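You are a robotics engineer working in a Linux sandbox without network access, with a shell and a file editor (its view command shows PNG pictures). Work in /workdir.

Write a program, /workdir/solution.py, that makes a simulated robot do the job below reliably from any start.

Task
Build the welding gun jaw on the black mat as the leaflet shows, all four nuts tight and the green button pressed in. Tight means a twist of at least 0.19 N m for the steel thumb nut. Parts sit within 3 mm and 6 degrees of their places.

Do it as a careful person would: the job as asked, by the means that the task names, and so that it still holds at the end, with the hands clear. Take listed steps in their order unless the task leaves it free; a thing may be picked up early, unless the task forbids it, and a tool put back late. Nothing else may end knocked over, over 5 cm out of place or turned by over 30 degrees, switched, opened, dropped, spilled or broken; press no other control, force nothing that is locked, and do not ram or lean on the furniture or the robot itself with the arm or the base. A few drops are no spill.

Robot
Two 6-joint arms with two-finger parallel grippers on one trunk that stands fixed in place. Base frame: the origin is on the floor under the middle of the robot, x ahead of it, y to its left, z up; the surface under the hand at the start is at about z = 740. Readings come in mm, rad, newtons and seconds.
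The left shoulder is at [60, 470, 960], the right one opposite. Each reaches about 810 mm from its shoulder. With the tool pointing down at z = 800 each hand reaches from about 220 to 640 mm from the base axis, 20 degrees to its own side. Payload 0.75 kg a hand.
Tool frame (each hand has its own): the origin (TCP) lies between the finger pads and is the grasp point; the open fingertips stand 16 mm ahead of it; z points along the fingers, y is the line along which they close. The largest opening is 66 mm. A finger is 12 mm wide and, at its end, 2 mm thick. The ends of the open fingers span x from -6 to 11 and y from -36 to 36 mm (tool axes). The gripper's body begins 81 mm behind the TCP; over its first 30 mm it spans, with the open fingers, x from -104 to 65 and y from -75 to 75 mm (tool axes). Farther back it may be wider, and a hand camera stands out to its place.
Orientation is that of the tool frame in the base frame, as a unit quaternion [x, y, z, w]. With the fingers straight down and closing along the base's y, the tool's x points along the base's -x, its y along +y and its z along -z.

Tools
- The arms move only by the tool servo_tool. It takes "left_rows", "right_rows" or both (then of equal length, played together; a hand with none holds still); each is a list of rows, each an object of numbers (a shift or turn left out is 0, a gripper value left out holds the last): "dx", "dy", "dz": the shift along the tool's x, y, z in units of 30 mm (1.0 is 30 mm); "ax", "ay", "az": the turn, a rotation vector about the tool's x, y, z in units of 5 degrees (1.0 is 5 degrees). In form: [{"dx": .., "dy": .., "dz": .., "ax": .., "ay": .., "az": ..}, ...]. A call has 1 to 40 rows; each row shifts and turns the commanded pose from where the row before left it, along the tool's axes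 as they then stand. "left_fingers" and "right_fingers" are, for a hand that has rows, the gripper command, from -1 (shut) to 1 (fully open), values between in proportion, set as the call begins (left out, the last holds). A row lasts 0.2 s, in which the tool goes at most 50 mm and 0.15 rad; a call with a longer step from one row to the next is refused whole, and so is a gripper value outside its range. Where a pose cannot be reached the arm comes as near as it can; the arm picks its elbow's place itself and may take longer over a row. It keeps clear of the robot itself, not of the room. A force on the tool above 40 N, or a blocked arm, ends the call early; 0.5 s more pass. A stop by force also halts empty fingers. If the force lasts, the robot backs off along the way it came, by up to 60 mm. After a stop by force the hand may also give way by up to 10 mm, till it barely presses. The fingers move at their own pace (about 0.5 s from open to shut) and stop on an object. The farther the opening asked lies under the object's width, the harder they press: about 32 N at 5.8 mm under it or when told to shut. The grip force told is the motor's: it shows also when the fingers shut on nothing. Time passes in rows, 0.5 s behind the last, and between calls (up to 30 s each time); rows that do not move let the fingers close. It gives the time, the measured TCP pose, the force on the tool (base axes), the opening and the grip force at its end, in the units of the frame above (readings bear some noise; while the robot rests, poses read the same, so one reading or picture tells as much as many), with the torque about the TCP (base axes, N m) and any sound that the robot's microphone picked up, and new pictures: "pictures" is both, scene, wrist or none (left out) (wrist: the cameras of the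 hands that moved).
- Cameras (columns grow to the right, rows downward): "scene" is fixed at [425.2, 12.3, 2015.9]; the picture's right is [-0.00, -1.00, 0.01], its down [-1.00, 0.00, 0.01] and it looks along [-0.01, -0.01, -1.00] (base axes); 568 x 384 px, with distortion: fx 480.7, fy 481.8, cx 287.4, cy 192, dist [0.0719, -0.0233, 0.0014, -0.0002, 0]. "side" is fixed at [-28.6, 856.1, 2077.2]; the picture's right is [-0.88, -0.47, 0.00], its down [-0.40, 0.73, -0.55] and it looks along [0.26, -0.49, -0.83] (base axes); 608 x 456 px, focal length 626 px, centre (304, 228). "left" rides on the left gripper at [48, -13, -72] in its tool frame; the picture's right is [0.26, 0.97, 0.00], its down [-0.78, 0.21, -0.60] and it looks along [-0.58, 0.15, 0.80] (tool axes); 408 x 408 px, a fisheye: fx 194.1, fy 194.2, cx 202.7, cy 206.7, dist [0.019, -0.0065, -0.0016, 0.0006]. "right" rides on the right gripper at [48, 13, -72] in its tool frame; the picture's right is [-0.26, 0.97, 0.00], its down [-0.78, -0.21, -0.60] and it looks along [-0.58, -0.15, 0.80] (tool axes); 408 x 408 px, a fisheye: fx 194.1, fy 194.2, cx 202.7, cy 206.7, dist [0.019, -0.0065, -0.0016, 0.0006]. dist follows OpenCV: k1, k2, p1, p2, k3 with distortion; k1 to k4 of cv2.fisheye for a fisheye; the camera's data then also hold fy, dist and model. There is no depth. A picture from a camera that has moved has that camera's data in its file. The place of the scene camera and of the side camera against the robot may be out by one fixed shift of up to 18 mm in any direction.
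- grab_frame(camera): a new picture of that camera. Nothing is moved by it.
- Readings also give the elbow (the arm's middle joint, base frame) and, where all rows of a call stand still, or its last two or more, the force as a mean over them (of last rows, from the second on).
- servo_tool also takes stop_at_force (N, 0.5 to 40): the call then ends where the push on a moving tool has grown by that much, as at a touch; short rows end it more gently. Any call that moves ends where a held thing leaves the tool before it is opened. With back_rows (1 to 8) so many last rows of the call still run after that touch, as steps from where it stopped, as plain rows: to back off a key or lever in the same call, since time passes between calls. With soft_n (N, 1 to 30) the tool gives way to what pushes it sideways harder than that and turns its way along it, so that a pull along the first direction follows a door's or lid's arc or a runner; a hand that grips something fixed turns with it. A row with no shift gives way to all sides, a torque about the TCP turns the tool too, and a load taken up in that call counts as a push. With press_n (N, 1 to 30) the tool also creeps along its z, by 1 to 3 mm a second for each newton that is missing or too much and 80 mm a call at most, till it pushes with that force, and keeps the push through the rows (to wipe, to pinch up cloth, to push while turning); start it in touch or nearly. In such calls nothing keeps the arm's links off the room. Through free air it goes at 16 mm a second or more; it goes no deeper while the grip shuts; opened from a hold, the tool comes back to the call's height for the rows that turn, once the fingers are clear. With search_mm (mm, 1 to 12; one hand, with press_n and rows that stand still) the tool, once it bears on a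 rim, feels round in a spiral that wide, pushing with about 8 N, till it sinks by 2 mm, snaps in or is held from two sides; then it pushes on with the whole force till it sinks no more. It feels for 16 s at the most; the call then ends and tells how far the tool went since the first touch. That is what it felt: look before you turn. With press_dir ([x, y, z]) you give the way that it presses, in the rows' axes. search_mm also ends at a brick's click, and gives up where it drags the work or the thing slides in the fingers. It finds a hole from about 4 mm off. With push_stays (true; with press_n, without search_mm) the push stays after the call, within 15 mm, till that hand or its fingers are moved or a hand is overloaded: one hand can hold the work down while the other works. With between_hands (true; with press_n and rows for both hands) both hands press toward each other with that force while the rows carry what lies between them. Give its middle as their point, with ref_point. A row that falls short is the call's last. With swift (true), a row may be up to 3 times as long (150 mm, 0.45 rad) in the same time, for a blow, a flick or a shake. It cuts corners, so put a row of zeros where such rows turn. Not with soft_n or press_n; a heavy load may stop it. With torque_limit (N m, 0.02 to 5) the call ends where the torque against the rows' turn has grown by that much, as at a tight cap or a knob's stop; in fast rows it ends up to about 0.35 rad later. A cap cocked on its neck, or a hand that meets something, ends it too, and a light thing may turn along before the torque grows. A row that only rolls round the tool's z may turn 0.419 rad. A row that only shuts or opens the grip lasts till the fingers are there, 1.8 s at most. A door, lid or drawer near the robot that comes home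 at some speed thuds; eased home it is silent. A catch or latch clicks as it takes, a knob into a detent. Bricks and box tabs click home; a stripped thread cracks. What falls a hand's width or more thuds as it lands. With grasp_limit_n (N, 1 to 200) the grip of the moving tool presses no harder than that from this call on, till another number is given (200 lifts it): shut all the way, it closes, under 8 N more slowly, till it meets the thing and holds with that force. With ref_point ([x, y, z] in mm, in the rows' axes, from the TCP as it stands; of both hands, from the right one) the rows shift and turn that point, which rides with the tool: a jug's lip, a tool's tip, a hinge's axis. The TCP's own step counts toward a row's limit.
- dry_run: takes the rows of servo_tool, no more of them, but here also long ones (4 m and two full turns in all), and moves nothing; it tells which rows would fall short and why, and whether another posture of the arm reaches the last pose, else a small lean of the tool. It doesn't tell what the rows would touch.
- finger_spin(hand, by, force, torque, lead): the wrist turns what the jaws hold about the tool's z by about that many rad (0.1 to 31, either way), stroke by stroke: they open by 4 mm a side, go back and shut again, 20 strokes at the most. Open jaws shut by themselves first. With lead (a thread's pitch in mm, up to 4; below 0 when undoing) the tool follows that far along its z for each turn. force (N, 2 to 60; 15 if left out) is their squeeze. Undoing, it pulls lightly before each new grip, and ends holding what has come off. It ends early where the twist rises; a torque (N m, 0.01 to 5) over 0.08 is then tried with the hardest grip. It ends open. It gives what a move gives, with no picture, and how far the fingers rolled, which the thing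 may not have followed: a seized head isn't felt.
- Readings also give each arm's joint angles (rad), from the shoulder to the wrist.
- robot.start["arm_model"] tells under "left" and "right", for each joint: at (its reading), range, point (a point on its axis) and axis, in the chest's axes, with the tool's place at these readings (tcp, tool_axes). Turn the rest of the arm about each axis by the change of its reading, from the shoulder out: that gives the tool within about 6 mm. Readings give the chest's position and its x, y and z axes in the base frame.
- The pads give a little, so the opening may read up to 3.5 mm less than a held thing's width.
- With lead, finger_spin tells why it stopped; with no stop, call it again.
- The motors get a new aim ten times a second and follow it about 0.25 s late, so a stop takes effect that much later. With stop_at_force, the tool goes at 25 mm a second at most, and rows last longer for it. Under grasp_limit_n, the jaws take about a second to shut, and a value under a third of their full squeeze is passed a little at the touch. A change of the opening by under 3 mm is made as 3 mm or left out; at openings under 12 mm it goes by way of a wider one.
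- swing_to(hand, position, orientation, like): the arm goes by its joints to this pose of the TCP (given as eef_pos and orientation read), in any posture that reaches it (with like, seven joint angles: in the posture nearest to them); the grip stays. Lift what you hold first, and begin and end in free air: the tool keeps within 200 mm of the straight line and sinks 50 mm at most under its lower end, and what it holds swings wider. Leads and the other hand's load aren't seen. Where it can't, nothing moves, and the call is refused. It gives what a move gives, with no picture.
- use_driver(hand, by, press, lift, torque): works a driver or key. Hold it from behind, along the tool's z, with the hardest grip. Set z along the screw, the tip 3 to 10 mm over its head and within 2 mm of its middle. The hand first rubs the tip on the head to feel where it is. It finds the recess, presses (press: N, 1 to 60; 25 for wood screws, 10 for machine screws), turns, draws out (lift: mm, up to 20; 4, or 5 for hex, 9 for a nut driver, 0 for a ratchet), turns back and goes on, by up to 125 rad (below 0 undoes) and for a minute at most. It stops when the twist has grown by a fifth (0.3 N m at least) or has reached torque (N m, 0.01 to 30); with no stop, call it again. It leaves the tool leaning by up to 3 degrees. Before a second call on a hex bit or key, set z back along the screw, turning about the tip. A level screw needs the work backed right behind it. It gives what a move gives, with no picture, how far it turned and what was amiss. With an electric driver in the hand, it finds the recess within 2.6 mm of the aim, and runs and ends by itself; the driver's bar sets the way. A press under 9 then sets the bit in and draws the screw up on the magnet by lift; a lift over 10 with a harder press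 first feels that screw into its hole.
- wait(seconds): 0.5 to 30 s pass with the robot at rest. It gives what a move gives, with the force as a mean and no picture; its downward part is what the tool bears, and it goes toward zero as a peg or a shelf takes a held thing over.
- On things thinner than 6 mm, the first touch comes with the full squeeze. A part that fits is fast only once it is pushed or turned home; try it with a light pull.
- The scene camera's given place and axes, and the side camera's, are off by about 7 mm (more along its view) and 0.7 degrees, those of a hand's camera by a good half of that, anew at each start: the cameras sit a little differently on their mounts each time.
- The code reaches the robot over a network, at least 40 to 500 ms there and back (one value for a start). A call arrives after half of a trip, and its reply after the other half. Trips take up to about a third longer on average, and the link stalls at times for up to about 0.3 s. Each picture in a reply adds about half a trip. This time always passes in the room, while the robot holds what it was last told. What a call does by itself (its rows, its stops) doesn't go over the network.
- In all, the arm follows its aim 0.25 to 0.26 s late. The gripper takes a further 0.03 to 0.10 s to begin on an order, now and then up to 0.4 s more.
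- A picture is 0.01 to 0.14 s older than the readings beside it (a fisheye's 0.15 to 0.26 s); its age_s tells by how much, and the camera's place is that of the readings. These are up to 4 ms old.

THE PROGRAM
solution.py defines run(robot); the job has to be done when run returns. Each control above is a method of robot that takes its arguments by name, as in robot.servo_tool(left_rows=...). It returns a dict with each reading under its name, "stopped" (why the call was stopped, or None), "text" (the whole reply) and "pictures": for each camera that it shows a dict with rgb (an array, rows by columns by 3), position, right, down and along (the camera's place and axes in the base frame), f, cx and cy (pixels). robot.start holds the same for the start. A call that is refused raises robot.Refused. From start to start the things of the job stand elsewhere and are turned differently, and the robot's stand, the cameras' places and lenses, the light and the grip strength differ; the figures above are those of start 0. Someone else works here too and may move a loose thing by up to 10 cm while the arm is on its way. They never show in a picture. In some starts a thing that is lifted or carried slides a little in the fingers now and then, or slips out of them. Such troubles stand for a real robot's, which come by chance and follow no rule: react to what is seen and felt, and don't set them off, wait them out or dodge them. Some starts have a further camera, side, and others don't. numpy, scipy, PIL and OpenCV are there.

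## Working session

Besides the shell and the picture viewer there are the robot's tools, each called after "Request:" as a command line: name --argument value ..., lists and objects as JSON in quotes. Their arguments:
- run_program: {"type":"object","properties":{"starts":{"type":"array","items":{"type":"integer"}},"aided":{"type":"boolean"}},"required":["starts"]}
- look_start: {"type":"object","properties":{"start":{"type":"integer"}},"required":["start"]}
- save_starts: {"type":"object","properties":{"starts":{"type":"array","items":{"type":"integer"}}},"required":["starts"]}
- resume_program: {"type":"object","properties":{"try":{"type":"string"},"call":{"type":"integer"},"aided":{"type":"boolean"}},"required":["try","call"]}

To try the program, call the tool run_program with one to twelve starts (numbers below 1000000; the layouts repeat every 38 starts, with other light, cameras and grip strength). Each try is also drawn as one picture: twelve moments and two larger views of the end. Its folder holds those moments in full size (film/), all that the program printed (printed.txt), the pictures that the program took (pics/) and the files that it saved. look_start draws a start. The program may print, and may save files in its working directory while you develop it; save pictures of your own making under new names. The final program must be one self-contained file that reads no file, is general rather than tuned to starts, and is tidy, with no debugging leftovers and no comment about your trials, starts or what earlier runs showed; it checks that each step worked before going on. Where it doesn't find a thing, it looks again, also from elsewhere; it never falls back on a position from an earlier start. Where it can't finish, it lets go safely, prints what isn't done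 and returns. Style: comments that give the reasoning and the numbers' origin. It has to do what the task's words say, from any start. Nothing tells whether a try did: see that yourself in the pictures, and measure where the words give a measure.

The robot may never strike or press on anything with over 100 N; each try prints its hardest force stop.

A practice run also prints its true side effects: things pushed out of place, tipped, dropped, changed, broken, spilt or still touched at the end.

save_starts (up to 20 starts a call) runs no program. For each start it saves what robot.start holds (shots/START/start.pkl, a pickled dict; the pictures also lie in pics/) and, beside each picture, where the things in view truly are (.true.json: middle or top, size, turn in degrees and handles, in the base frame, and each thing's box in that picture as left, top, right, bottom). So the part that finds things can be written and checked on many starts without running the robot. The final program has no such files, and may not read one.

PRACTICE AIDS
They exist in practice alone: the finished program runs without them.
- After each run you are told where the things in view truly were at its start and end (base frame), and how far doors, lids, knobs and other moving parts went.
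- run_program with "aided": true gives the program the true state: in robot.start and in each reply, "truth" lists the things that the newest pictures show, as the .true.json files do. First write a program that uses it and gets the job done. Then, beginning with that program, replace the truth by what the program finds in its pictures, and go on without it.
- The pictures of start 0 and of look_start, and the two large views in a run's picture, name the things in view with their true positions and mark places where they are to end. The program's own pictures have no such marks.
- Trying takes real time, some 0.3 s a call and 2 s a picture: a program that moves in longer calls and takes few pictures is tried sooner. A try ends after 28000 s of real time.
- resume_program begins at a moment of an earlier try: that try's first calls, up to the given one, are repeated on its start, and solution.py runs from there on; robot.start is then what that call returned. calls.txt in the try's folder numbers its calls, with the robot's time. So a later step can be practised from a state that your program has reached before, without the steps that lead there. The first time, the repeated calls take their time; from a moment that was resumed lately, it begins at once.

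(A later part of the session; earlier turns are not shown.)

```bash
cd /workdir && cat src/h_planner.py
```

```text
# ----------------------------------------------------------------------------------------------
# Planning: where the gripper has room, how to hold a part, and how to get it from here to there
# ----------------------------------------------------------------------------------------------
def draw_heights(heights, corner, shape, T):
    """Raises a map of 1 mm cells to the upper side of a shape."""
    for piece in shape.pieces:
        if piece.planes is not None:
            cloud = apply(T, np.vstack([piece.skin[:, :3], piece.creases[:, :3]]))
            low, high = (np.clip(np.rint(end[:2] - corner).astype(int) + pad, 0, heights.shape) for end, pad in ((cloud.min(0), -5), (cloud.max(0), 6)))
            x, y = np.ogrid[low[0]:high[0], low[1]:high[1]]
            top, bottom = np.inf, -np.inf
            for plane in piece.planes:
                n = T[:3, :3] @ plane[:3]
                level = (plane[3] + n @ T[:3, 3] - n[0] * (x + corner[0]) - n[1] * (y + corner[1])) / (n[2] if abs(n[2]) > 1e-4 else 1e-4)
                top, bottom = (np.minimum(top, level), bottom) if n[2] > -1e-4 else (top, np.maximum(bottom, level))
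            cells = heights[low[0]:high[0], low[1]:high[1]]
            np.maximum(cells, np.where(top > bottom, top, 0), out=cells)


class Ground:
    """The height of everything on the bench. Hands come and go straight up and down, so this is all that they can meet."""
    CORNER, SIZE = np.array([100.0, -750]), (850, 1550)

    def __init__(self, things):
        self.heights = np.full(self.SIZE, TABLE, np.float32)
        for shape, T in [(PLATFORM, np.eye(4))] + [(thing.shape, thing.T) for thing in things]:
            draw_heights(self.heights, self.CORNER, shape, T)
        self.grown = {0: self.heights}

    @classmethod
    def cells(cls, points):
        return np.clip(np.rint(points[:, :2] - cls.CORNER).astype(np.int32), 0, np.int32(cls.SIZE) - 1)

    def under(self, points, margin):
        """The greatest height within margin (mm) of each point."""
        if margin not in self.grown:
            self.grown[margin] = cv2.dilate(self.heights, cv2.getStructuringElement(cv2.MORPH_ELLIPSE if margin < 9 else cv2.MORPH_RECT, (2 * margin + 1,) * 2))
        return self.grown[margin][tuple(self.cells(points).T)]

    def wants(self, arm, T, openings):
        """The gripper's points at T, and how much higher each would have to be to clear the ground."""
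        blade = FINGERS[1].cloud[FINGERS[1].cloud[:, 2] > -25]
        blades = apply(T, np.vstack([(blade + Y * opening / 2) * (1, side, 1) for opening in openings for side in (1, -1)]))
        rest = np.vstack([apply(U, shape.cloud) for shape, U in arm.pieces(max(openings))])
        rest = apply(T, rest[rest[:, 2] <= -25])
        # The blades are placed by sight to a millimetre or two; the rest of the gripper is known less well.
        points = np.vstack([blades, rest])
        return points, np.maximum(np.r_[self.under(blades, 2) + 0.8, self.under(rest, 7) + 5] - points[:, 2], arm.barred(T, points))

    def rise(self, arm, T):
        """How much higher than T the hand, with what it holds, has to be to travel safely."""
        points = apply(T, np.vstack([apply(U, shape.cloud[::3]) for shape, U in arm.pieces(OPEN) + arm.pieces(OPEN / 3)[:2]]))
        wanted = np.maximum(self.under(points, 13) + 18 - points[:, 2], arm.barred(T, points) + 5)
        if arm.held:  # it may swing between the pads; this allows for 20 degrees
            points = apply(T @ arm.held.local, arm.held.shape.cloud[::2])
            wanted = np.r_[wanted, self.under(points, 13) + 14 + 0.35 * norm(points - T[:3, 3]) - points[:, 2]]
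        return wanted.max()

    def route(self, arm, T):
        """Joint readings that take the hand up, across by its joints, and down to T."""
        lifts = np.maximum([self.rise(arm, U) for U in (arm.T, T)], 0.0)
        if arm.held and norm((T - arm.T)[:2, 3]) > 60:  # a load is carried above the tallest thing, known or not
            lifts = np.maximum(lifts, [TABLE + 85 - apply(U @ arm.held.local, arm.held.shape.cloud)[:, 2].min() for U in (arm.T, T)])
        for _ in range(12):
            ends = [arm.within_reach(shifted(U, Z * lift)) for U, lift in zip((arm.T, T), lifts)]
            first, last = (arm.tool.readings_for(end) for end in ends)
            shares = np.linspace(0, 1, int((abs(last - first) * (2, 2, 2, 1, 1, 1)).max() / 0.125) + 2)
            across = first + shares[:, None] * (last - first)
            wanted = max(self.rise(arm, arm.tool.truly(q)) for q in across)
            if wanted < 3:
                down = [arm.tool.readings_for(arm.within_reach(shifted(T, Z * lift))) for lift in np.linspace(lifts[1], 0, int(lifts[1] / 25) + 2)]
                return arm.line(ends[0], step=25) + list(across[1:]) + down[1:]
            heights = np.array([end[2, 3] for end in ends])
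            lifts += np.maximum(heights.min() + min(wanted, 40) + 3 - heights, 0)
        raise Trouble("no way is clear for the hand")


def grips_of(kind, pinches=None):
    """Every way to hold a kind of thing: the tool's pose in the thing's frame, the width, and a cost."""
    pinches = pinches or kind.grips
    if kind.profile:
        z0, z1, width = max(kind.profile, key=lambda step: step[2])
        heights = [(z1 - 8, 0), ((z0 + z1) / 2, 0.06), (z1 - 3.5, 0.3)] if z1 - z0 > 15 else [((z0 + z1) / 2, 0)]
        # Beside a wall or at the end of the reach, the pads may only get at the very end of a part.
        pinches = [pinch(Z * z, width, cost) for z, cost in heights + [(z0 - 1, 1), (z1 + 1, 1)] * (z1 - z0 > 10)]

    def sound(T, width):
        """Whether 3 mm of a turned part's flank lie between the pads, or the fingers are clear of another part's other pieces."""
        if kind.profile:
            x, _, z = apply(inverse(T), np.outer(np.arange(z0 + 0.25, z1, 0.5), Z)).T
            return np.sum((z < TIP_Z - 0.5) & (abs(x - PAD_X) < 5 + 0.2 * (TIP_Z - z))) >= 5
        return not kind.shape.sunk(apply(T, np.vstack([FINGERS[s].cloud[::2] + s * Y * (width / 2 + 2) for s in (1, -1)])), -1.2).any()

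    found = []
    for place, width, cost in pinches:
        for lean in np.arange(-180, 180, 7.5) if kind.profile else np.arange(-52.5, 53, 7.5):
            for turn in (0,) if kind.profile else (0, np.pi):
                for depth in (9, 6.5, 4, 2, 0.7)[::1 + (cost >= 1)]:  # how far the fingertips reach past the point
                    T = place @ pose(R=rot(Y * lean * DEG) @ DOWN @ rot(Z * turn)) @ pose((-PAD_X, 0, depth - TIP_Z))
                    if sound(T, width):
                        found.append((T, width, cost + 0.25 * (1 - depth / 9) ** 2 + 0.2 * (depth < 1)))
    return dict(zip(("T", "width", "cost"), map(np.array, zip(*found))))


def along_pads(T):
    """The way up from a grip along the pads' faces; it is plumb unless the closing axis slopes."""
    return unit(Z - T[2, 1] * T[:3, 1])


def look_alikes(kind, T):
    """The poses in which a thing takes up the same room as at T, including any flipped over."""
    if not kind.profile:
        return np.array([T, T @ flat_pose(0, 0, 0, np.pi)] if kind.two_faced else [T])
    axis = T[:3, 2]
    if abs(axis[2]) < 0.95:  # a lying part is taken with the fingers level, or nearly
        side = unit(np.cross(Z, axis))
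        T, turns = pose(T[:3, 3], np.c_[np.cross(side, axis), side, axis]), np.add.outer((0, 180), (0, 12, -12, 24, -24)).ravel()
    else:
        turns = range(0, 360, 15)
    flips = [np.eye(4), pose(Z * kind.height, rot(Y * np.pi))][:1 + kind.two_faced]
    return np.array([T @ flip @ flat_pose(0, 0, 0, turn * DEG) for flip in flips for turn in turns])


class Stop:
    """One pose of a part on its way, with the cost of each grip there.

    lift: how far the part has to move straight up or down here. drop: how far above it may be let go.
    fussy: the part is to be fitted here, which wants a firm grip and an upright tool.
    """

    def __init__(self, kind, T, lift=30, drop=0, fussy=False, cost=0.0):
        self.T, self.poses, self.lift, self.drop, self.fussy, self.cost = T, look_alikes(kind, T), lift, drop, fussy, cost
        self.mass = kind.mass

    def rate(self, arms, grips, grace=0):
        """Costs by arm, grip and look-alike, from the joints' ranges alone; grace (mm and degrees) eases the limits."""
        self.arms, self.grips, self.grace, self.checked = arms, grips, grace, {}
        self.tools = self.poses @ grips["T"][:, None]
        lifted = self.tools + np.outer(np.r_[Z * self.lift, 0], (0, 0, 0, 1))
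        lean = np.arccos(np.clip(-self.tools[..., 2, 2], -1, 1))
        costs = []
        for arm in arms:
            slack = np.minimum(arm.tool.slack(self.tools), arm.tool.slack(lifted))
            cost = self.cost + (1.5 if self.fussy else 0.25) * (lean / (45 * DEG)) ** 2 + 0.3 * np.exp(-np.maximum(slack, 0) / (7 * DEG))
            cost += 0.02 * abs(arm.tool.solve(self.tools)[..., 5])
            cost += (0.8 if self.fussy else 0.4) * np.maximum(arm.tool.strain(self.tools, self.mass) - arm.heavy, 0)
            for T in arm.tried:  # what has failed once is better done from another side, by 25 degrees or more
                cosine = ((self.tools[..., :3, :3] * T[:3, :3]).sum((-2, -1)) - 1) / 2
                cost += 0.6 * (norm(self.tools[..., :3, 3] - T[:3, 3]) < 40) * np.exp(10 * (cosine - 1))
            cost[self.fussy & (grips["cost"] >= 1)] = np.inf
            costs.append(np.where((slack > (1.5 - grace) * DEG) & (lean < (56 + 2 * grace) * DEG), cost, np.inf))
        self.costs = np.array(costs)
        self.best = self.costs.min(-1)

    def check(self, a, g, judge):
        """Finds the best look-alike for which arm a with grip g truly has room."""
        if (a, g) in self.checked:
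            return False
        best = (np.inf, None)
        for k in np.argsort(self.costs[a, g]):
            if self.costs[a, g, k] >= best[0]:
                break
            extra, choice = judge(self.arms[a], self.tools[g, k], self.grips["width"][g], self.drop + self.grace)
            if self.costs[a, g, k] + extra < best[0]:
                best = (self.costs[a, g, k] + extra, dict(choice, tool=self.tools[g, k], part=self.poses[k], twin=inverse(self.T) @ self.poses[k]))
        self.best[a, g], self.checked[a, g] = best
        return True


class Planner:
    """Plans for one part in the scene as it now is."""
    GRIPS = {}

    def __init__(self, scene, arms, thing, stuck=()):
        """stuck: what has to count as fixed, besides the large things and the work."""
        self.scene, self.arms, self.thing, self.kind = scene, arms, thing, thing.kind
        others = [other for other in scene.things if other is not thing and other not in stuck]
        self.loose = [other for other in others if other.kind in SMALL and not other.built]
        self.ground, self.fixed = Ground([*others, *stuck]), Ground([*(other for other in others if other not in self.loose), *stuck])

    @classmethod
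    def grips(cls, kind):
        if kind not in cls.GRIPS:
            cls.GRIPS[kind] = grips_of(kind)
        return cls.GRIPS[kind]

    def judge(self, arm, T, width, drop):
        """The cost of the gripper's surroundings at T, with the opening, the rise and the small parts to clear away first."""
        best = (np.inf, {})
        for cost, opening in ((0, min(width + 16, OPEN)), (0.15, width + 7)):
            if self.fixed.wants(arm, T, (width, opening))[1].max() <= drop:
                points, wanted = self.ground.wants(arm, T, (width, opening))
                hits = points[wanted > drop, :2]
                blockers = {min(self.loose, key=lambda other: norm(other.middle[:2] - hit) - other.shape.radius) for hit in hits[::1 + len(hits) // 8]}
                rise = float(np.clip(wanted.max(), 0, drop))
                cost += 1.5 * len(blockers) + 0.025 * rise
                if cost < best[0]:
                    best = (cost, dict(opening=opening, rise=rise, blockers=blockers))
                if best[0] < 0.15:
                    break
        return best

    def riders(self, T):
        """The loose small parts that are on, in or under the way of this part at pose T."""
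        heights = np.zeros(Ground.SIZE, np.float32)
        draw_heights(heights, Ground.CORNER, self.kind.shape, T)
        cloud = apply(T, self.kind.shape.cloud)
        found = []
        for other in self.loose:
            covered = heights[tuple(Ground.cells(other.cloud).T)] > 0
            beneath = cloud[norm(cloud[:, :2] - other.middle[:2]) < other.shape.radius + 3, 2].min(initial=np.inf)
            if covered.mean() > 0.1 and other.cloud[:, 2].max() > beneath - 2:
                found.append(other)
        return found

    def can_lift(self, grace):
        return self.plan([Stop(self.kind, self.thing.T)], grace=grace) is not None

    def spots(self, near):
        """Stops on the bench not far from near: for each way to lie, the best for each arm and for a change of arms.

        A small part goes on bare wood, where it shows well. If room is short, a large one may lie partly on the mat or jut over the edge.
        """
        kind, small = self.kind, self.kind in SMALL
        bench = cv2.fillConvexPoly(np.zeros(Ground.SIZE, np.uint8), np.rint(self.scene.bench[:, 1::-1] - Ground.CORNER[::-1]).astype(np.int32), 1)
        heights = np.maximum(self.ground.heights, Ground(self.scene.ghosts * small).heights)
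        inland, wood, level = (cv2.distanceTransform(np.uint8(area), cv2.DIST_L2, 5) for area in (bench, heights < TABLE + 0.5, heights < TABLE + 3))
        wood = np.minimum(wood, inland)
        room = wood if small else level
        cells = np.argwhere((np.minimum(room, inland - 20 * (not small)) > 26)[::10, ::10]) * 10
        places = cells + Ground.CORNER
        reach = np.array([norm(places - arm.tool.shoulder[:2]) for arm in self.arms])
        awkward = np.maximum(reach - 540, 0) + 2 * np.maximum(340 - reach, 0) + np.maximum(290 - places[:, 0], 0)
        roomy = np.minimum(wood[tuple(cells.T)], 75) - 0.08 * norm(places - near[:2])
        # The cylinder is laid on its foot, or on the side that it lies on or the next.
        rests = [R for k, R in enumerate(kind.rests) if k == 0 or R[2] @ self.thing.T[2, :3] > 0.9 or self.thing.T[2, 2] < -0.9] if kind is CYLINDER else kind.rests[:3]
        stops = []
        for R in rests:
            upright = kind.profile and abs(R[2, 2]) > 0.99
            for yaw in (0,) if upright else np.arange(0, 180 if kind.two_faced else 360, 22.5) * DEG:
                T = kind.resting(rot(Z * yaw) @ R, 0, 0, TABLE)
                T = shifted(T, -apply(T, kind.centre) * (1, 1, 0))
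                outline = apply(T, kind.shape.cloud[::1 + len(kind.shape.cloud) // 150])[:, :2]
                under = tuple(np.moveaxis(Ground.cells((places[:, None] + outline).reshape(-1, 2)).reshape(len(places), -1, 2), -1, 0))
                clear = room[under].min(1)
                worth = np.where(clear > 12, roomy + np.minimum(clear, 30) - 40 * (wood[under] == 0).mean(1), -np.inf)
                for best in {np.argmax(worth - cost) for cost in (*awkward, awkward.max(0))}:
                    if clear[best] > 12:
                        lies = self.ground.under(places[best] + outline, 0).max() - TABLE
                        stops.append(Stop(kind, shifted(T, np.r_[places[best], lies]), cost=0.002 * (105 - worth[best])))
        return stops

    def plan(self, goals, between=(), grips=None, arms=None, grace=0):
        """The first leg (arm, grip, start, end, cost of all legs) of the cheapest way to one of goals, or None.

        arms, if given, have the grips already. Only the stops on the way that looks cheapest are checked for room, until one holds.
        """
        held, arms, grips = arms is not None, arms or self.arms, grips or self.grips(self.kind)
        stops = [Stop(self.kind, self.thing.T, drop=0.8)] + list(goals) + list(between)  # the part's height is known no better
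        for stop in stops:
            stop.rate(arms, grips, grace)
        if held:
            stops[0].best[:], stops[0].checked = 0, dict.fromkeys(np.ndindex(stops[0].best.shape), {})
        while True:
            table = np.array([stop.best.ravel() for stop in stops])
            spent, ways = np.r_[0, np.full(len(stops) - 1, np.inf)], [[] for _ in stops]
            for _ in range(4):
                sources = (spent[:, None] + table).argmin(0)
                totals = (spent[:, None] + table).min(0) + np.tile(grips["cost"], len(arms)) + 1 + table
                better = [(k, totals[k].argmin()) for k in range(1, len(stops)) if totals[k].min() < spent[k] - 1e-9]
                for k, total, way in [(k, totals[k, c], ways[sources[c]] + [(sources[c], k, *divmod(c, len(grips["cost"])))]) for k, c in better]:
                    spent[k], ways[k] = total, way
            goal = 1 + spent[1:1 + len(goals)].argmin() if goals else 0
            if not ways[goal]:
                return None
            if not any(stops[k].check(a, g, self.judge) for *ends, a, g in ways[goal] for k in ends):
                _, end, a, g = ways[goal][0]
                return {"arm": arms[a], "width": grips["width"][g], "seen at": stops[0].T, "start": stops[0].checked[a, g],
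                        "stop": stops[end], "end": stops[end].checked[a, g], "cost": spent[goal]}
```

```bash
cd /workdir && sed -n 1,350p src/j_build.py
```

```text
# ----------------------------------------------------------------------------------------------
# Building: the leaflet's steps, and fitting a held part over its studs
# ----------------------------------------------------------------------------------------------
class Seat:
    """A part's place in the base plate's frame. gates: the heights at which a close fit begins on the way
    down. drop: how far the part may slide by itself, if the gripper has no room. tips: how it is
    expected to tip until the handle plate holds it down. on: the tipping seat that it lies on."""

    def __init__(self, kind, xy, z, gates, drop=0, tips=None, on=None, home=None):
        self.kind, self.T, self.gates, self.drop, self.tips, self.on, self.home = kind, flat_pose(*xy, z), gates, drop, tips, on, home
        self.thing, self.twist, self.done = None, 0, False
        self.place, self.left_at = None, None  # where the part should have come to rest, and where it was let go

    @property
    def tipped(self):
        if self.on:
            return self.on.thing.local @ inverse(self.on.T)
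        return np.eye(4) if self.tips is None else self.tips

    @property
    def steady(self):
        return self.on is None and self.tips is None and self.kind not in (CYLINDER, PIN)


def tipping(edge, towards, degrees):
    """The motion of something that tips over an edge of what it lies on."""
    return pose(edge, rot(unit(np.cross(Z, towards)) * degrees * DEG)) @ pose(-np.array(edge))


def leaflet_steps():
    A, B, P, C = STUDS.values()
    between = np.add(A, B) / 2
    sleeves = 38.0  # the tops of the bush and the sleeves, 30 mm on the plate's 8
    # Both arms are heavier at their tubes, and tip as far as their holes' play or the mat lets them.
    straight = Seat(STRAIGHT, A, 14, [sleeves], 1, tipping((112.5, 0, 14), X, 4))
    hooked = Seat(HOOKED, P, 14, [sleeves], 1, tipping((142, 59, 14), (0.92, 0.38, 0), 6.5))
    return [Seat(BUSH, P, 8, [SHORT], 25), Seat(SLEEVE, A, 8, [LONG], 25), Seat(SLEEVE, B, 8, [LONG], 25),
            Seat(WHITE_WASHER, P, 8, [sleeves], 12), Seat(STRIP, between, 8, [sleeves], 5), straight, hooked,
            Seat(WHITE_WASHER, P, 32, [sleeves], 2, on=hooked), Seat(STRIP, between, 32, [sleeves], 2, on=straight),
            Seat(CYLINDER, C, 8, [SHORT], 1), Seat(SPACER, C, 20, [SHORT], 25), Seat(PIN, LEVER_HOLE, 14, [28, 20], 2, home=14),
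            Seat(TOP, A, 38, [LONG, SHORT], 1, home=38), Seat(BROWN_WASHER, A, 46, [LONG], 8), Seat(BROWN_WASHER, B, 46, [LONG], 8),
            # A nut sinks 3 mm before its thread begins, and is home 8 mm lower.
            *(Seat(NUT, stud, top - 3, [top + 1], 1, home=top - 11) for stud, top in ((A, LONG), (B, LONG), (P, SHORT), (C, SHORT))),
            Seat(BUTTON, BUTTON_HOLE, 43, [46], home=39)]


class Fitting:
    """Brings a held part down to its seat."""

    def __init__(self, builder, arm, seat, end):
        self.builder, self.arm, self.seat, self.end, self.base, self.thing = builder, arm, seat, end, builder.base, arm.held
        self.gate = seat.gates[0]
        self.grip = self.thing.local

    @property
    def place(self):
        """Where the part belongs, in the base plate's frame. The rod's eye and the pin go where the lever truly is."""
        T, scene = self.seat.T, self.builder.scene
        lever = lambda: apply(scene.one(HOOKED).local, (0, 50, 6))
        if self.seat.kind is CYLINDER:
            T = T @ flat_pose(0, 0, 0, azimuth(lever() - T[:3, 3]))
        if self.seat.kind is PIN:
            T = flat_pose(*(lever() if self.gate < 25 else apply(scene.one(CYLINDER).local, (125, 0, 20)))[:2], T[2, 3])
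        return T @ self.end["twin"]  # the look-alike that the part is held as

    @property
    def miss(self):
        return gap(self.place, inverse(self.base.T) @ self.thing.T)

    @property
    def height(self):
        """Of the part's lowest face, at the hole that is nearest to the fingers."""
        return self.seat.T[2, 3] + (apply(inverse(self.base.T) @ self.thing.T, self.key) - apply(self.place, self.key))[2]

    @property
    def askew(self):
        """Whether it has met a rim and swung in the pads; a part's play on its stud allows it 9 degrees at most."""
        return norm(self.miss[3:5]) > 11 * DEG

    @property
    def entered(self):
        """Whether it is past the gate's rim, and not beside it; a strip can rest on one sleeve while it dips onto the other."""
        other_end = 47.5 * abs(self.miss[4]) - 0.6 if self.seat.kind is STRIP else 0
        return self.height + max(other_end, 0) <= self.gate - 2.2 and norm(self.miss[:2]) < 5 and not self.askew

    @property
    def key(self):
        return np.array({STRAIGHT: (95, 0, 0), TOP: (55, 45, 0)}.get(self.seat.kind, (0, 0, 0)), float)

    def target(self, height, aside=(0, 0), turn=0):
        """The tool's pose for the part at this height. If a touch has tilted it in the pads, the tool doesn't follow."""
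        wanted = self.base.T @ shifted(self.place, np.r_[aside, height - self.seat.T[2, 3]]) @ flat_pose(0, 0, 0, turn)
        tool = wanted @ inverse(self.grip)
        tool = nudged(tool, gap(tool @ self.thing.local, wanted) * (0, 0, 0, 0, 0, not self.seat.kind.profile))
        return shifted(tool, apply(wanted, self.key) - apply(tool @ self.thing.local, self.key))

    def look(self, touched=True):
        arm, thing, scene = self.arm, self.thing, self.builder.scene
        thing.loosen(about_middle(thing.kind, thing.local, thing.wobble(0.3, 0.7)))
        if touched:
            self.base.loosen(Builder.JOSTLED)
        view = self.builder.watch(arm)
        for kind in {CYLINDER: (HOOKED,), PIN: (HOOKED, CYLINDER)}.get(thing.kind, ()):
            scene.one(kind).loosen(spread(0.2, (0.3, 0.3, 0.3 + 0.5 * touched)))
            self.builder.track(scene.one(kind), [view])
        scene.drop_views()
        if not touched:
            self.grip = thing.local

    def go(self, *heights, step=20.0, pace=8, touched=True):
        targets = [self.target(height) for height in heights]
        if self.arm.tool.slack(targets[-1]) < -5 * DEG:
            raise Trouble(f"the {self.seat.kind.name} has swung so that its seat is out of reach")
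        self.arm.follow(self.arm.line(*targets, step=step), pace, picture=True, free=not touched)
        self.look(touched)

    def wobble(self, height):
        """Rubs the part round on the rim in a spiral, turning it a little to and fro, so that it drops in."""
        turns = np.arange(14) * np.pi / 4
        circle = np.minimum(1 + turns / 2, 3)[:, None] * np.c_[np.cos(turns), np.sin(turns)]
        twists = np.sin(1.5 * turns) * (0.8 * DEG if self.seat.kind in (STRIP, STRAIGHT, TOP) else 0)
        poses = [self.target(height, aside, twist) for aside, twist in zip(circle, twists)] + [self.target(height)]
        self.arm.follow([self.arm.tool.readings_for(T) for T in poses], picture=True, free=False)
        self.look()

    def approach(self):
        """Comes down to the studs' tops in free air, so that the last look is a close one."""
        if self.height > max(self.gate, LONG) + 18:
            self.go(max(self.gate, LONG) + 12, pace=12, touched=False)
        elif self.seat.kind in (CYLINDER, PIN):
            self.look(False)
        if self.gate < SHORT and self.seat.kind not in (PIN, BUTTON):
            self.go(LONG + 5, pace=12, touched=False)

    def enter(self, gate):
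        """Gets the part past the rim at a gate."""
        self.gate = gate
        first = gate == self.seat.gates[0]
        for attempt in range(6):
            if norm(self.miss[3:5]) > 25 * DEG:
                raise Trouble(f"the {self.seat.kind.name} has swung in the fingers")
            if self.askew:  # the tool takes a small swing up in free air
                self.go(gate + 12, touched=False)
            self.go(*(gate + above for above in ((9, 3) if first else (2,))), touched=not first)
            if first and attempt < 2 and norm(self.miss[:2]) > 3.5:  # that far off, it would meet the rim and swing in the pads
                continue
            depth = 8 if self.seat.on else 6  # the arm pushes with about 1.5 N for each mm that it falls short
            self.go(gate - depth, step=2, pace=3)
            if not self.entered and not self.askew:
                self.wobble(gate - depth + 1)
            if self.entered:
                return
        raise Trouble(f"the {self.seat.kind.name} does not go on")

    def lower(self):
        """Goes down to the seat in stages, so that a jam is met with 25 N at most. A small part that still jams is left to slide by itself."""
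        goal, jams, large = self.seat.T[2, 3] + self.end["rise"], 0, self.seat.kind in LARGE
        while self.height > goal + 1.5 and jams < (4 if large and self.height > goal + 8 else 2):
            before = self.height
            self.go(max(goal - 1, before - 16), step=5, pace=6)
            if self.height > max(goal + 1.5, before - 4):
                jams += 1
                if large and self.height > goal + 8 and norm(self.miss[3:5]) > 3.5 * DEG:  # cocked on its stud: the tool levels it
                    self.grip = self.thing.local
                    self.go(self.height + 3, step=5, pace=6)
                else:
                    self.wobble(max(self.height - 5, goal - 2))
        if large and self.height > goal + 8:
            raise Trouble(f"the {self.seat.kind.name} jams on the way down")


class Screwing:
    """Runs a nut down its stud and tightens it, stroke by stroke.

    Where the arm cannot stand upright over the stud, the leaning hand swings round it on a cone.
    """
    PITCH, HEAD, OPENING = 1.25, 10.0, 36.0  # an M8 thread; the middle of the nut's head; 6 mm clear on each side
    STEP = 7.5 * DEG
    # N m: where the nut plainly bears; as the task asks; and enough, since the pads slip at 0.22 to 0.33.
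    SNUG, TIGHT, AMPLE = 0.1, 0.19, 0.28
    IDLE = 0.04  # the wrist's own friction, as it reads while a free nut is turned

    def __init__(self, builder, seat):
        self.builder, self.seat, self.nut, self.base = builder, seat, seat.thing, builder.base
        stroke = self.longest_stroke(0) or self.longest_stroke(1.5)
        if not stroke:
            raise Trouble("no hand can turn the nut")
        self.arm, self.grip, self.turns = stroke
        self.turn = None  # where on its way round the hand is

    @property
    def foot(self):
        return self.nut.local[2, 3]

    def tool(self, turn, foot, grip=None):
        return self.base.T @ flat_pose(*self.seat.T[:2, 3], foot, turn) @ (self.grip if grip is None else grip)

    def longest_stroke(self, grace):
        """The arm, the grip and the run of clockwise turns that have both reach and room all the way down, given grace (mm and degrees)."""
        ground = Ground([thing for thing in self.builder.scene.things if thing is not self.nut])
        turns, best = -self.STEP * np.arange(96), (0,)
        # The first lean puts the wrist right over the stud. The tips stay 3 mm above the washer.
        for lean in (-PAD_X / (HAND + 11), *np.radians(np.r_[10:46:5, -10:-46:-5])):
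            grip = pose(self.HEAD * Z, rot(Y * lean) @ DOWN) @ pose((-PAD_X, 0, 7 - TIP_Z))
            poses = np.array([[self.tool(turn, foot, grip) for turn in turns[:48]] for foot in (self.seat.home, LONG + 10)])
            for arm in self.builder.arms:
                slack, run = arm.tool.slack(poses).min(0), 0
                able = [s > (2 - 2 * grace) * DEG and ground.wants(arm, T, (24, self.OPENING))[1].max() < 1 + grace for s, T in zip(slack, poses[0])]
                for k, ok in enumerate(able + able):
                    run = min(run + 1, 44) * ok
                    worth = (run - 1) * (1 - abs(lean)) * (1 + 0.02 * (arm is self.builder.busy))
                    if worth > best[0]:
                        best = (worth, arm, grip, turns[k + 1 - run:k + 1])
        return best[0] and len(best[3]) >= (4 if grace else 7) and best[1:]

    def look(self):
        self.base.loosen(Builder.JOSTLED)
        self.nut.loosen(spread((0.05, 0.05, 0.7), (0.2, 0.2, 0)))
        seen = self.builder.track(self.nut, [self.builder.watch(self.arm, self.nut)])
        self.builder.scene.drop_views()
        return seen

    def readings(self, turns, sink=0.0):
        """The joints' way through these turns, from where the shoulder and the elbow now are."""
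        move = self.arm.by_wrist(self.tool(turns[0], self.foot), apply(self.base.T, (*self.seat.T[:2, 3], self.foot + self.HEAD)))
        return [self.arm.tool.readings_for(move @ self.tool(turn, self.foot - sink * (turns[0] - turn) / (2 * np.pi))) for turn in turns]

    def take_up(self, turn, within):
        """Opens, goes to a turn, and makes sure that the pads are at the nut's head, within so many mm sideways."""
        arm = self.arm
        if self.turn is None:
            self.builder.travel(arm, self.tool(turn, self.foot), opening=self.OPENING, picture=True)
            self.look()
            self.turn = turn
        back, self.turn = np.linspace(self.turn, turn, int(abs(self.turn - turn) / self.STEP + 1.5)), turn
        arm.follow([arm.q] * 3 + [arm.tool.readings_for(self.tool(turn, self.foot)) for turn in back], opening=self.OPENING, picture=True)
        if not self.look() and not self.look():
            raise Trouble("the nut has come off its stud")
        for _ in range(3):
            miss = gap(self.tool(turn, self.foot), arm.T)[:3]
            if -2 - min(self.foot - self.seat.home, 1) < miss[2] < 2 and norm(miss[:2]) < within:
                break
            arm.follow(arm.line(self.tool(turn, self.foot)), 8)

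    def twists(self, turns, steps):
        """Shuts the fingers and goes through turns, so many steps at a time. Yields the twist felt after each part."""
        arm, path = self.arm, self.readings(turns, self.PITCH)
        for k in range(1, len(path), steps):
            reply = arm.follow(path[:1] * 4 * (k == 1) + path[k:k + steps], free=False, opening=0, torque_limit=self.AMPLE)
            if arm.width < 20:
                raise Trouble("the fingers have lost the nut")
            self.turn = turns[np.argmin([norm(q - arm.q) for q in path])]
            yield reply[arm.side + "_wrist_torque"][2] - self.IDLE
            if reply["stopped"]:
                return

    def run_down(self):
        """Makes long strokes until the nut bears.

        Pads that go on slipping round a tight nut work their way off it. From snug to slipping is
        about 40 degrees, so for the last turns the twist is felt that often.
        """
        for _ in range(int(12 * 2 * np.pi / (self.turns[0] - self.turns[-1])) + 3):
            self.take_up(self.turns[0], 4)
            left = self.foot - self.seat.home
            snug = any(twist > self.SNUG and left < 5 for twist in self.twists(self.turns, 5 if left < 3.7 else len(self.turns)))
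            self.nut.local = shifted(self.nut.local, Z * (self.turn - self.turns[0]) / (2 * np.pi) * self.PITCH)
            if snug:
                return
        raise Trouble("the nut does not run down")

    def wrench(self):
        """One short stroke, which ends where the pads begin to slip over the head's twelve flats. Gives the greatest twist."""
        turns, peak = self.turns[max(len(self.turns) // 2 - 3, 0):][:7], 0
        self.take_up(turns[0], 2.5)
        for twist in self.twists(turns, 1):
            peak = max(peak, twist)
            if peak > self.AMPLE or self.TIGHT < peak > twist + 0.05:
                break
        return peak

    def tighten(self):
        """Turns the nut until its twist is ample, or is enough and rises no more from stroke to stroke. Gives that twist."""
        before = self.seat.twist
        if not before:
            self.run_down()
        for _ in range(10):
            twist = self.wrench()
            if twist > self.AMPLE or min(twist, before) > self.TIGHT + 0.01 and abs(twist - before) < 0.035:
                break
            before = twist
        arm = self.arm
        arm.follow([arm.q] * 3 + arm.line(shifted(arm.T, 25 * Z)), 15, opening=self.OPENING)
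        arm.aim = None  # so many strokes leave the command up to 10 mm from the reckoned one
        return max(twist, before)


Ghost = namedtuple("Ghost", "shape T")  # something that is yet to come


class Builder(Hands):
    JOSTLED = spread((0.8, 0.8, 0), (0, 0, 0.4))  # the base plate lies loose, and any touch may shift it
    LONGEST = 5400  # s, twice what the job needs; what has not mended by then will not

    def __init__(self, robot):
        super().__init__(robot)
        self.seats = leaflet_steps()
        self.surveys, self.swivels = 0, 0
        self.found_at = None  # the base plate's pose on the mat at the start

    @property
    def base(self):
        return self.scene.one(BASE)

    def survey(self):
        """Looks over the whole bench with both hands' cameras, and finds what is on it."""
        scene, again = self.scene, self.surveys % 2 == 1
        self.surveys += 1
        for arm in self.arms:
            arm.swing(arm.tool.solve(self.home(arm)))
        for arm in self.arms:
            for T in self.stations(arm, again):
                q = arm.tool.readings_for(T)
                arm.follow(np.linspace(arm.q, q, int(abs(q - arm.q).max() / 0.12) + 2)[1:], picture=True, opening=OPEN)
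                scene.take(arm, arm.reply["pictures"].pop(arm.side))
            arm.swing(arm.tool.solve(self.home(arm)))
            views = [view for view in scene.views if view.arm is arm]
            arm.wood = wood_colour(views)
            if not arm.calibrated:
                arm.calibrated = any(scene.calibrate(views[k:k + 2]) for k in range(0, len(views) - 1, 2))
        if not scene.find_furniture():
            raise Trouble("the base plate was not found")
        scene.find_small(Relief(scene.views))
        scene.drop_views()
        self.found_at = inverse(scene.one(MAT).T) @ self.base.T
        return True

    @property
    def work(self):
        """The base plate, and what sits on it in a known pose."""
        return [self.base] + [seat.thing for seat in self.seats if seat.thing and seat.thing.sure]

    def watch(self, arm, unsure=None):
        """A look at the work, and a second with more doubt if the work doesn't show where it should."""
        for least in (0.55, 0.45):
            view = self.look(arm, unsure)
            work = [thing for thing in self.work if thing is not unsure]
            found = [thing for thing in work if thing in view.used]
```

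```bash
cd /workdir && sed -n 350,705p src/j_build.py
```

```text
            found = [thing for thing in work if thing in view.used]
            if found and view.steadied.share(*found) > least or not self.scene.sightings(view, work, least=25):
                return view
            self.base.loosen(50 * self.JOSTLED)
        raise Trouble("the base plate is not where it was")

    def find_work(self):
        """Makes sure where the base plate is, since a mishap may have shoved it far."""
        scene, base, work = self.scene, self.base, self.work
        marker = next((thing for thing in work if thing.kind is TOP), base)
        believed, offset = base.T, inverse(marker.T) @ base.T

        def fit_at(T):
            base.reset(T, about_middle(BASE, T, RESTING + spread((5, 5, 0), (0, 0, 3))))
            match = scene.fit(scene.views, work)
            return match.share() if match else 0, match

        try:
            for thing in work:
                thing.sure = False
            self.look_round(base)
            share, match = fit_at(believed)
            if share < 0.65:
                relief, loose = Relief(self.visit(self.round_about(base.middle))), [t for t in scene.all(TOP) if not t.built]
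                found = relief.search(marker.kind, np.eye(3), marker.T[2, 3] - TABLE, scene.random, loose, "black" if marker is base else None)
                share, match = fit_at(max([believed] + [T @ offset for _, T in found], key=lambda T: fit_at(T)[0]))
            if share < 0.5:
                fit_at(believed)
                raise Trouble("the base plate was not found again")
            match.keep()
        finally:
            scene.drop_views()
            for thing in work:
                thing.sure = True

    def recover(self):
        super().recover()
        if self.base:
            self.find_work()

    def seat_stop(self, seat, base=None):
        lift = (LONG if seat.kind not in (PIN, BUTTON) else seat.gates[0]) + 6 - seat.T[2, 3]
        raised = apply(seat.tipped, seat.T[:3, 3])[2] - seat.T[2, 3] + 1 if seat.on and base is None else 0
        return Stop(seat.kind, (self.base.T if base is None else base) @ shifted(seat.T, raised * Z), lift, seat.drop, True)

    def next_leg(self, thing, seat, stuck=()):
        """A leg that takes a part towards its seat, or (with no seat) out of the way; or else a part that has to go first.

        Parts go by way of the bench where they have to be turned over or change hands.
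        """
        planner = Planner(self.scene, self.arms, thing, stuck)
        goals = [self.seat_stop(seat)] if seat else planner.spots(thing.middle)
        hindrances = [rider for T in [thing.T] + [goal.T for goal in goals[:1]] for rider in planner.riders(T)] if thing.kind in LARGE else []
        leg, spots = None, []
        # The margins shrink until there is a way, and for a part that has been round the bench to no avail.
        for grace in () if hindrances else (0, 1.5, 3, 5)[min(thing.legs // 3, 2):]:
            leg = planner.plan(goals, spots, grace=grace)
            if seat and not spots and (not leg or leg["cost"] > 2.3):
                spots = planner.spots((thing.middle + self.base.middle) / 2)
                leg = planner.plan(goals, spots, grace=grace)
            if leg:
                hindrances = sorted(leg["start"]["blockers"] | leg["end"]["blockers"] if seat else (), key=lambda other: norm(other.middle - thing.middle))
                break
        if hindrances and not Planner(self.scene, self.arms, hindrances[0]).can_lift(3):
            return self.next_leg(thing, seat, (*stuck, hindrances[0]))
        if seat and not leg and not hindrances:  # a large neighbour may leave the fingers no room
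            hindrances = [other for other in self.scene.all(*LARGE) if other is not thing and not other.built
                          and norm(other.cloud - apply(thing.T, thing.kind.centre)).min() < 40]
        if not leg and not hindrances:
            raise Trouble(f"there is no way to move the {thing.kind.name}")
        return leg, next(iter(hindrances), None)

    def carry(self, thing, seat=None):
        """Picks a part up and takes it one leg on."""
        if not self.examine(thing):
            return
        leg, hindrance = self.next_leg(thing, seat)
        if hindrance:
            return self.carry(hindrance)
        arm, last = leg["arm"], leg["stop"].fussy
        self.close_on(thing, leg)
        self.take_hold(arm, thing)
        self.lift(arm, 35)
        end = self.bring(arm, [self.seat_stop(seat) if last else leg["stop"]])
        if not end:
            self.set_aside(arm)
        elif last:
            self.fit(arm, seat, end)
        else:
            self.put_down(arm, end)

    def fit(self, arm, seat, end):
        arm.tried.append(end["tool"])
        for either in self.arms:
            either.snapped = False
        fitting = Fitting(self, arm, seat, end)
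        try:
            fitting.approach()
            for gate in seat.gates:
                fitting.enter(gate)
            fitting.lower()
        except Trouble:  # if it has slipped out here, it may well have dropped into place; the check will tell
            arm.servo([{}] * 2)
            if not arm.emptied:
                raise
        seat.place = seat.tipped @ fitting.place
        thing = self.let_go(arm, end["opening"], self.base)
        seat.left_at = thing.local
        thing.reset(seat.place, RESTING, self.base)
        seat.thing, thing.built = thing, True
        self.base.loosen(4 * self.JOSTLED)
        arm.follow(arm.line(shifted(arm.T, 25 * Z)), 15, picture=True, free=False)

    def sheathed(self, view):
        """Whether stud C is dark as far up as the spacer reaches, and bright above. In dim light, black on black shows no lines."""
        foot, others = apply(self.base.T, (*STUDS["C"], 0)), [(thing.shape, thing.T) for thing in self.scene.all(CYLINDER)]
        side = 3.7 * np.array([rot(Z * turn * DEG) @ unit((view.eye - foot) * (1, 1, 0)) for turn in (-30, 0, 30)])
        lights = []
        for heights in (np.arange(24, 34), np.arange(43, 53)):
            points = (foot + side + heights[:, None, None] * Z).reshape(-1, 3)
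            lights.append(View.sample(view.tones[..., 0], view.pixels(points[view.sees(points, others)])))
        # The spacer has about 0.15 of the stud's brightness; a bare stud is half as bright below as above.
        return min(map(len, lights)) > 9 and lights[0].mean() < 0.25 * lights[1].mean()

    def check(self, seat, above):
        """Makes sure that a part that has been let go sits in its place, at most so many mm high; if not, it counts as loose again.

        Gives the share of its lines that show.
        """
        thing, expected = seat.thing, seat.thing.local
        stuck = [(seat.left_at, about_middle(thing.kind, seat.left_at, thing.wobble((1, 1, 4), 3)))]
        # One picture from above can mislead; before the part is taken off again, it is seen from two sides.
        # The pin's head looks much like the eye under it, so its likeness has to be the better.
        for views, least, others in ((lambda: [self.look(self.busy, thing)], 0.7 if seat.kind is PIN else 0.45, ()),
                                     (lambda: self.look_round(thing), 0.4, stuck)):
            thing.reset(expected, about_middle(thing.kind, expected, thing.wobble((0.4, 0.4, 1.5), 1 if seat.steady else 1.5)), self.base)
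            seen = self.track(thing, views(), least, others) or seat.kind is SPACER and any(map(self.sheathed, self.scene.views))
            self.scene.drop_views()
            off = apply(thing.local, thing.shape.middle) - apply(seat.place, thing.shape.middle)
            lowest = apply(thing.local, thing.shape.cloud)[:, 2].min() - seat.T[2, 3]  # tells if it lies on a rim, however it should tip
            if seen and norm(off[:2]) < 4 and max(off[2], lowest + 1) < above:
                thing.sure = seat.steady
                return seen
        seat.thing, thing.built = None, False
        thing.hang_on(None)
        raise Trouble(f"the {seat.kind.name} does not sit right")

    def press(self, thing, forces):
        """Pushes on a part with the shut fingertips, with one force after another until it snaps in."""
        top = np.r_[thing.kind.centre[:2], thing.kind.height]
        tips = [pose(top, rot(Z * turn * DEG) @ rot(Y * lean * DEG) @ DOWN) @ pose((-PAD_X, 0, -TIP_Z))
                for lean in range(-45, 46, 3) for turn in range(0, 1 if thing.kind.profile else 360, 30)]
        grips = dict(T=np.array(tips), width=np.zeros(len(tips)), cost=np.zeros(len(tips)))
        leg = Planner(self.scene, self.arms, thing).plan([Stop(thing.kind, thing.T, 15, 0, True)], (), grips, self.arms, 2)
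        if not leg:
            raise Trouble(f"no hand can press the {thing.kind.name}")
        arm, tool = leg["arm"], inverse(self.base.T) @ leg["end"]["tool"]
        self.travel(arm, self.base.T @ tool, picture=True, opening=0)
        for above in (5, -2):
            self.glance(arm)
            arm.follow(arm.line(shifted(self.base.T @ tool, above * Z)), 6, picture=True, free=above > 0)
        self.glance(arm)
        for force in forces:
            if not arm.snapped:
                arm.push(force)
        arm.follow(arm.line(shifted(arm.T, 25 * Z)), 15, picture=True, opening=OPEN, free=False)
        self.base.loosen(self.JOSTLED)
        thing.loosen(spread((0, 0, 2), 0))
        self.track(thing, [self.watch(arm, thing)])
        self.scene.drop_views()

    def square_up(self):
        """Turns the hooked arm back on its bush, if a touch has taken its lever's hole out of the eye's reach. Tells whether it was in reach."""
        hooked, swivelling = self.scene.one(HOOKED), [thing for thing in self.scene.all(HOOKED, CYLINDER) if thing.built]
        views = self.look_round(hooked)
        for thing in swivelling:
            thing.loosen(spread(0.2, (0.3, 0.3, 4)))
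            self.track(thing, views)
        self.scene.drop_views()
        turn = -heading(hooked.local)
        if abs(turn) < 2 * DEG or self.swivels >= 6:  # that is 1.7 mm at the hole, which the pin's and the cylinder's play make up for
            return True
        self.swivels += 1
        pivot = flat_pose(*STUDS["P"], 0)
        goal = pivot @ flat_pose(0, 0, 0, turn) @ inverse(pivot) @ hooked.local
        leg = Planner(self.scene, self.arms, hooked).plan([Stop(HOOKED, self.base.T @ goal, 10, 2)], (), grips_of(HOOKED, HOOKED_ENDS), grace=2)
        if not leg:
            return True
        arm, grip = leg["arm"], inverse(leg["seen at"]) @ leg["start"]["tool"]
        self.close_on(hooked, leg)
        for _ in range(2):
            arm.follow(arm.line(self.base.T @ goal @ grip, step=4), 6, free=False)
        hooked.local = goal
        self.base.loosen(4 * self.JOSTLED)
        self.withdraw(arm, leg["start"]["opening"])
        return False

    def withdraw(self, arm, opening):
        """Lets go of a part of the work, and rises clear of it."""
        arm.servo([{}] * 3, opening=opening)
        arm.follow(arm.line(shifted(arm.T, 25 * Z)), 15, picture=True, free=False)
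        self.glance(arm)

    def tighten(self, seat):
        seat.twist = Screwing(self, seat).tighten()
        return True

    def work_at(self, seat):
        """Does the next thing that one step of the leaflet needs, and tells whether that was the last."""
        if max(arm.reply["time"] for arm in self.arms) > self.LONGEST:
            raise TimeoutError("the job has taken too long")
        if not seat.thing:
            if seat.kind in (CYLINDER, PIN) and not self.square_up():
                return False
            spare = [thing for thing in self.scene.all(seat.kind) if not thing.built]
            if spare:
                self.carry(min(spare, key=lambda thing: norm(thing.middle - self.base.middle)), seat)
            else:
                self.search(seat.kind)
            return False
        seen = self.check(seat, 6.5 if seat.kind is PIN else 4)
        for arm in self.arms:
            arm.tried = []
        high = lambda: apply(seat.thing.local, seat.thing.kind.centre)[2] - seat.thing.kind.centre[2] > seat.home + 1.8
        # The pin binds if the eye and the lever's hole are not quite in line, and the plate has the tipped arms to level.
        if seat.kind in (PIN, TOP) and high() or seat.kind is PIN and seen < 0.7:
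            self.press(seat.thing, (8,) if seat.kind is PIN else (25,))
            self.check(seat, 2.6)
        if seat.kind is NUT:
            self.tighten(seat)
        # The button sinks only 2 mm as it goes in, so its snap is surer than the picture.
        snapped = lambda: any(arm.snapped for arm in self.arms)
        if seat.kind is BUTTON and not snapped():
            self.press(seat.thing, (12, 20, 30))
            if not snapped() and high():
                raise Trouble("the button has not gone in")
        seat.done = True
        return True

    def slide_leg(self, handle, goal):
        planner = Planner(self.scene, self.arms, handle)
        legs = (planner.plan([Stop(handle.kind, goal @ handle.local, 10, 80)], grace=grace) for grace in (0, 1.5))
        return next(filter(None, legs), None)

    def outlook(self, place):
        """What will stand where, with 5 mm to spare, once the base plate has been slid to a place and the jaw is built on it."""
        way = [Ghost(BASE.shape, nudged(self.base.T, share * gap(self.base.T, place))) for share in (0.25, 0.5, 0.75, 1)]
        return way + [Ghost(seat.kind.shape, place @ shifted(seat.T, 5 * Z)) for seat in self.seats if seat.kind in LARGE or seat.kind is NUT]

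    def workplace(self, handle):
        """Where the base plate has to be for the hands to reach all seats: as it lies, if that will do."""
        telling = [seat for seat in self.seats if seat.kind in (STRAIGHT, HOOKED, CYLINDER, TOP)] + self.seats[-3:-1]  # and the far nuts

        def efforts(base):
            stops = [self.seat_stop(seat, base) for seat in telling]
            for stop, seat in zip(stops, telling):
                stop.rate(self.arms, {name: column[Planner.grips(seat.kind)["cost"] < 0.5] for name, column in Planner.grips(seat.kind).items()})
            return np.array([stop.best.min() * (0.5 if seat.kind is NUT else 1) for stop, seat in zip(stops, telling)])

        # An effort of 0.6 is a lean of about 25 degrees, and 1.4 one of 40. Only the latter is worth a long way.
        worst = efforts(self.base.T)[:4].max()
        if worst < 0.6:
            return self.base.T
        ground = Ground([thing for thing in self.scene.things if thing is not self.base and not thing.built and thing.kind not in SMALL])
        loose = Ground([thing for thing in self.scene.all(*SMALL) if not thing.built])
        places = []
        for x, y, turn in itertools.product(range(-45, 136 if worst > 1.4 else 16, 15), (0, -15, -30, -45), (-12, 0, 12)):
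            T = self.base.T @ flat_pose(x + 60, y + 50, 0, turn * DEG) @ pose((-60, -50, 0))
            taken = np.vstack([apply(ghost.T, ghost.shape.cloud[::4]) for ghost in self.outlook(T)])
            if ground.under(taken, 7).max() < TABLE + 4:
                # Each mm that the plate hangs over the mat's edge (25 mm off at the left and the front) counts extra.
                cost = efforts(T).sum() + 0.003 * np.hypot(x, y) + 0.01 * (abs(turn) + max(-x - 25, 0) + max(-y - 25, 0))
                places.append((cost + 0.3 * (loose.under(taken, 5).max() > TABLE + 4), T))
        places.sort(key=lambda entry: entry[0])
        return next((T for cost, T in places[:30] if cost < np.inf and self.slide_leg(handle, T)), self.base.T)

    def make_room(self):
        """Clears away one small part that the work will bury or shield from the hands. Tells whether there was none."""
        ghosts = self.scene.ghosts
        coming = Ground(ghosts)
        for thing in self.scene.all(*SMALL):
            if not thing.built and min(norm(apply(ghost.T, ghost.shape.cloud) - thing.middle).min() for ghost in ghosts) < 150:
                buried = coming.under(thing.cloud, 5).max() > TABLE + 4
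                if (buried or not Planner(self.scene, self.arms, thing, ghosts).can_lift(1.5)) and Planner(self.scene, self.arms, thing).can_lift(3):
                    self.carry(thing)
                    return False
        return True

    def slide(self, handle, goal, within):
        """Draws the base plate to a pose on the mat by a part that sits on it. Tells whether it has got within so many mm."""
        base, mat = self.base, self.scene.one(MAT)
        miss = lambda: norm((apply(mat.T @ goal, BASE.shape.cloud) - base.cloud)[:, :2]).max()
        if miss() < within:
            return True
        leg = self.slide_leg(handle, mat.T @ goal)
        if not leg:
            raise Trouble("no hand can slide the base plate")
        arm, level = leg["arm"], np.array([1, 1, 0, 0, 0, 1])
        self.close_on(handle, leg)
        first, lag = arm.T, 3
        try:
            base.hang_on(arm.tool)
            for _ in range(12):
                # The plate's friction keeps the soft arm behind its aim, so the aim lies that much beyond the goal.
                # The finished jaw weighs 2 kg, and slides more easily if the hand bears some of that.
                lacks = gap(arm.T, mat.T @ goal @ inverse(base.T) @ arm.T) * level
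                lead = np.r_[lag * unit(lacks[:3]) + 5 * Z * (handle.kind is TOP), np.clip(3 * lacks[3:], -3 * DEG, 3 * DEG)]
                aim = nudged(first, gap(first, arm.T) * level + lacks + lead)
                arm.follow(arm.line(aim), 10, picture=True, free=False)
                lag = min(norm(gap(arm.T, aim)[:2]), 15)
                base.loosen(spread(1.5, 1))
                self.glance(arm)
                if miss() < 0.6 * within:
                    break
            arm.follow([arm.q], free=False)
        finally:
            base.hang_on(None)
            base.reset(flat_pose(*base.T[:2, 3], (mat.T @ goal)[2, 3], heading(base.T)), RESTING + 4 * self.JOSTLED)
        self.withdraw(arm, leg["start"]["opening"])
        return miss() < within

    def attempt(self, step, *arguments, patience=3):
        """A step that helps, but without which the job may still succeed."""
        try:
            self.persist(step, *arguments, patience=patience)
        except Trouble as trouble:
            print("Going on although", trouble)

    def build(self):
        if not self.base:
            self.persist(self.survey, patience=3)
            self.persist(self.take_stock)
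        for before, seat in zip([None] + self.seats, self.seats):
            # The first strip is the first part by which a hand can both draw and turn the plate.
            if seat.kind is STRAIGHT and not seat.thing:
                place = self.workplace(before.thing)
                self.scene.ghosts = self.outlook(place)
                self.attempt(self.make_room)
                self.attempt(self.slide, before.thing, inverse(self.scene.one(MAT).T) @ place, 6)
            # A nut eases off a little while the others draw the plate down, so all get a second turn.
            if seat.kind is BUTTON and not seat.thing:
                for other in self.seats:
                    if other.kind is NUT:
                        self.attempt(self.tighten, other)
            if not seat.done:
                self.persist(self.work_at, seat)
        self.attempt(self.slide, self.scene.one(TOP), self.found_at, 2.3, patience=2)

    def leave(self):
        """Empties the busy hand, if need be, and takes it away from the work."""
        self.lost = []
        self.attempt(lambda: self.park() or True)

    def undone(self):
        return [f"{seat.kind.name} (step {k})" for k, seat in enumerate(self.seats, 1)
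                if not seat.done or seat.kind is NUT and seat.twist < Screwing.TIGHT]
```

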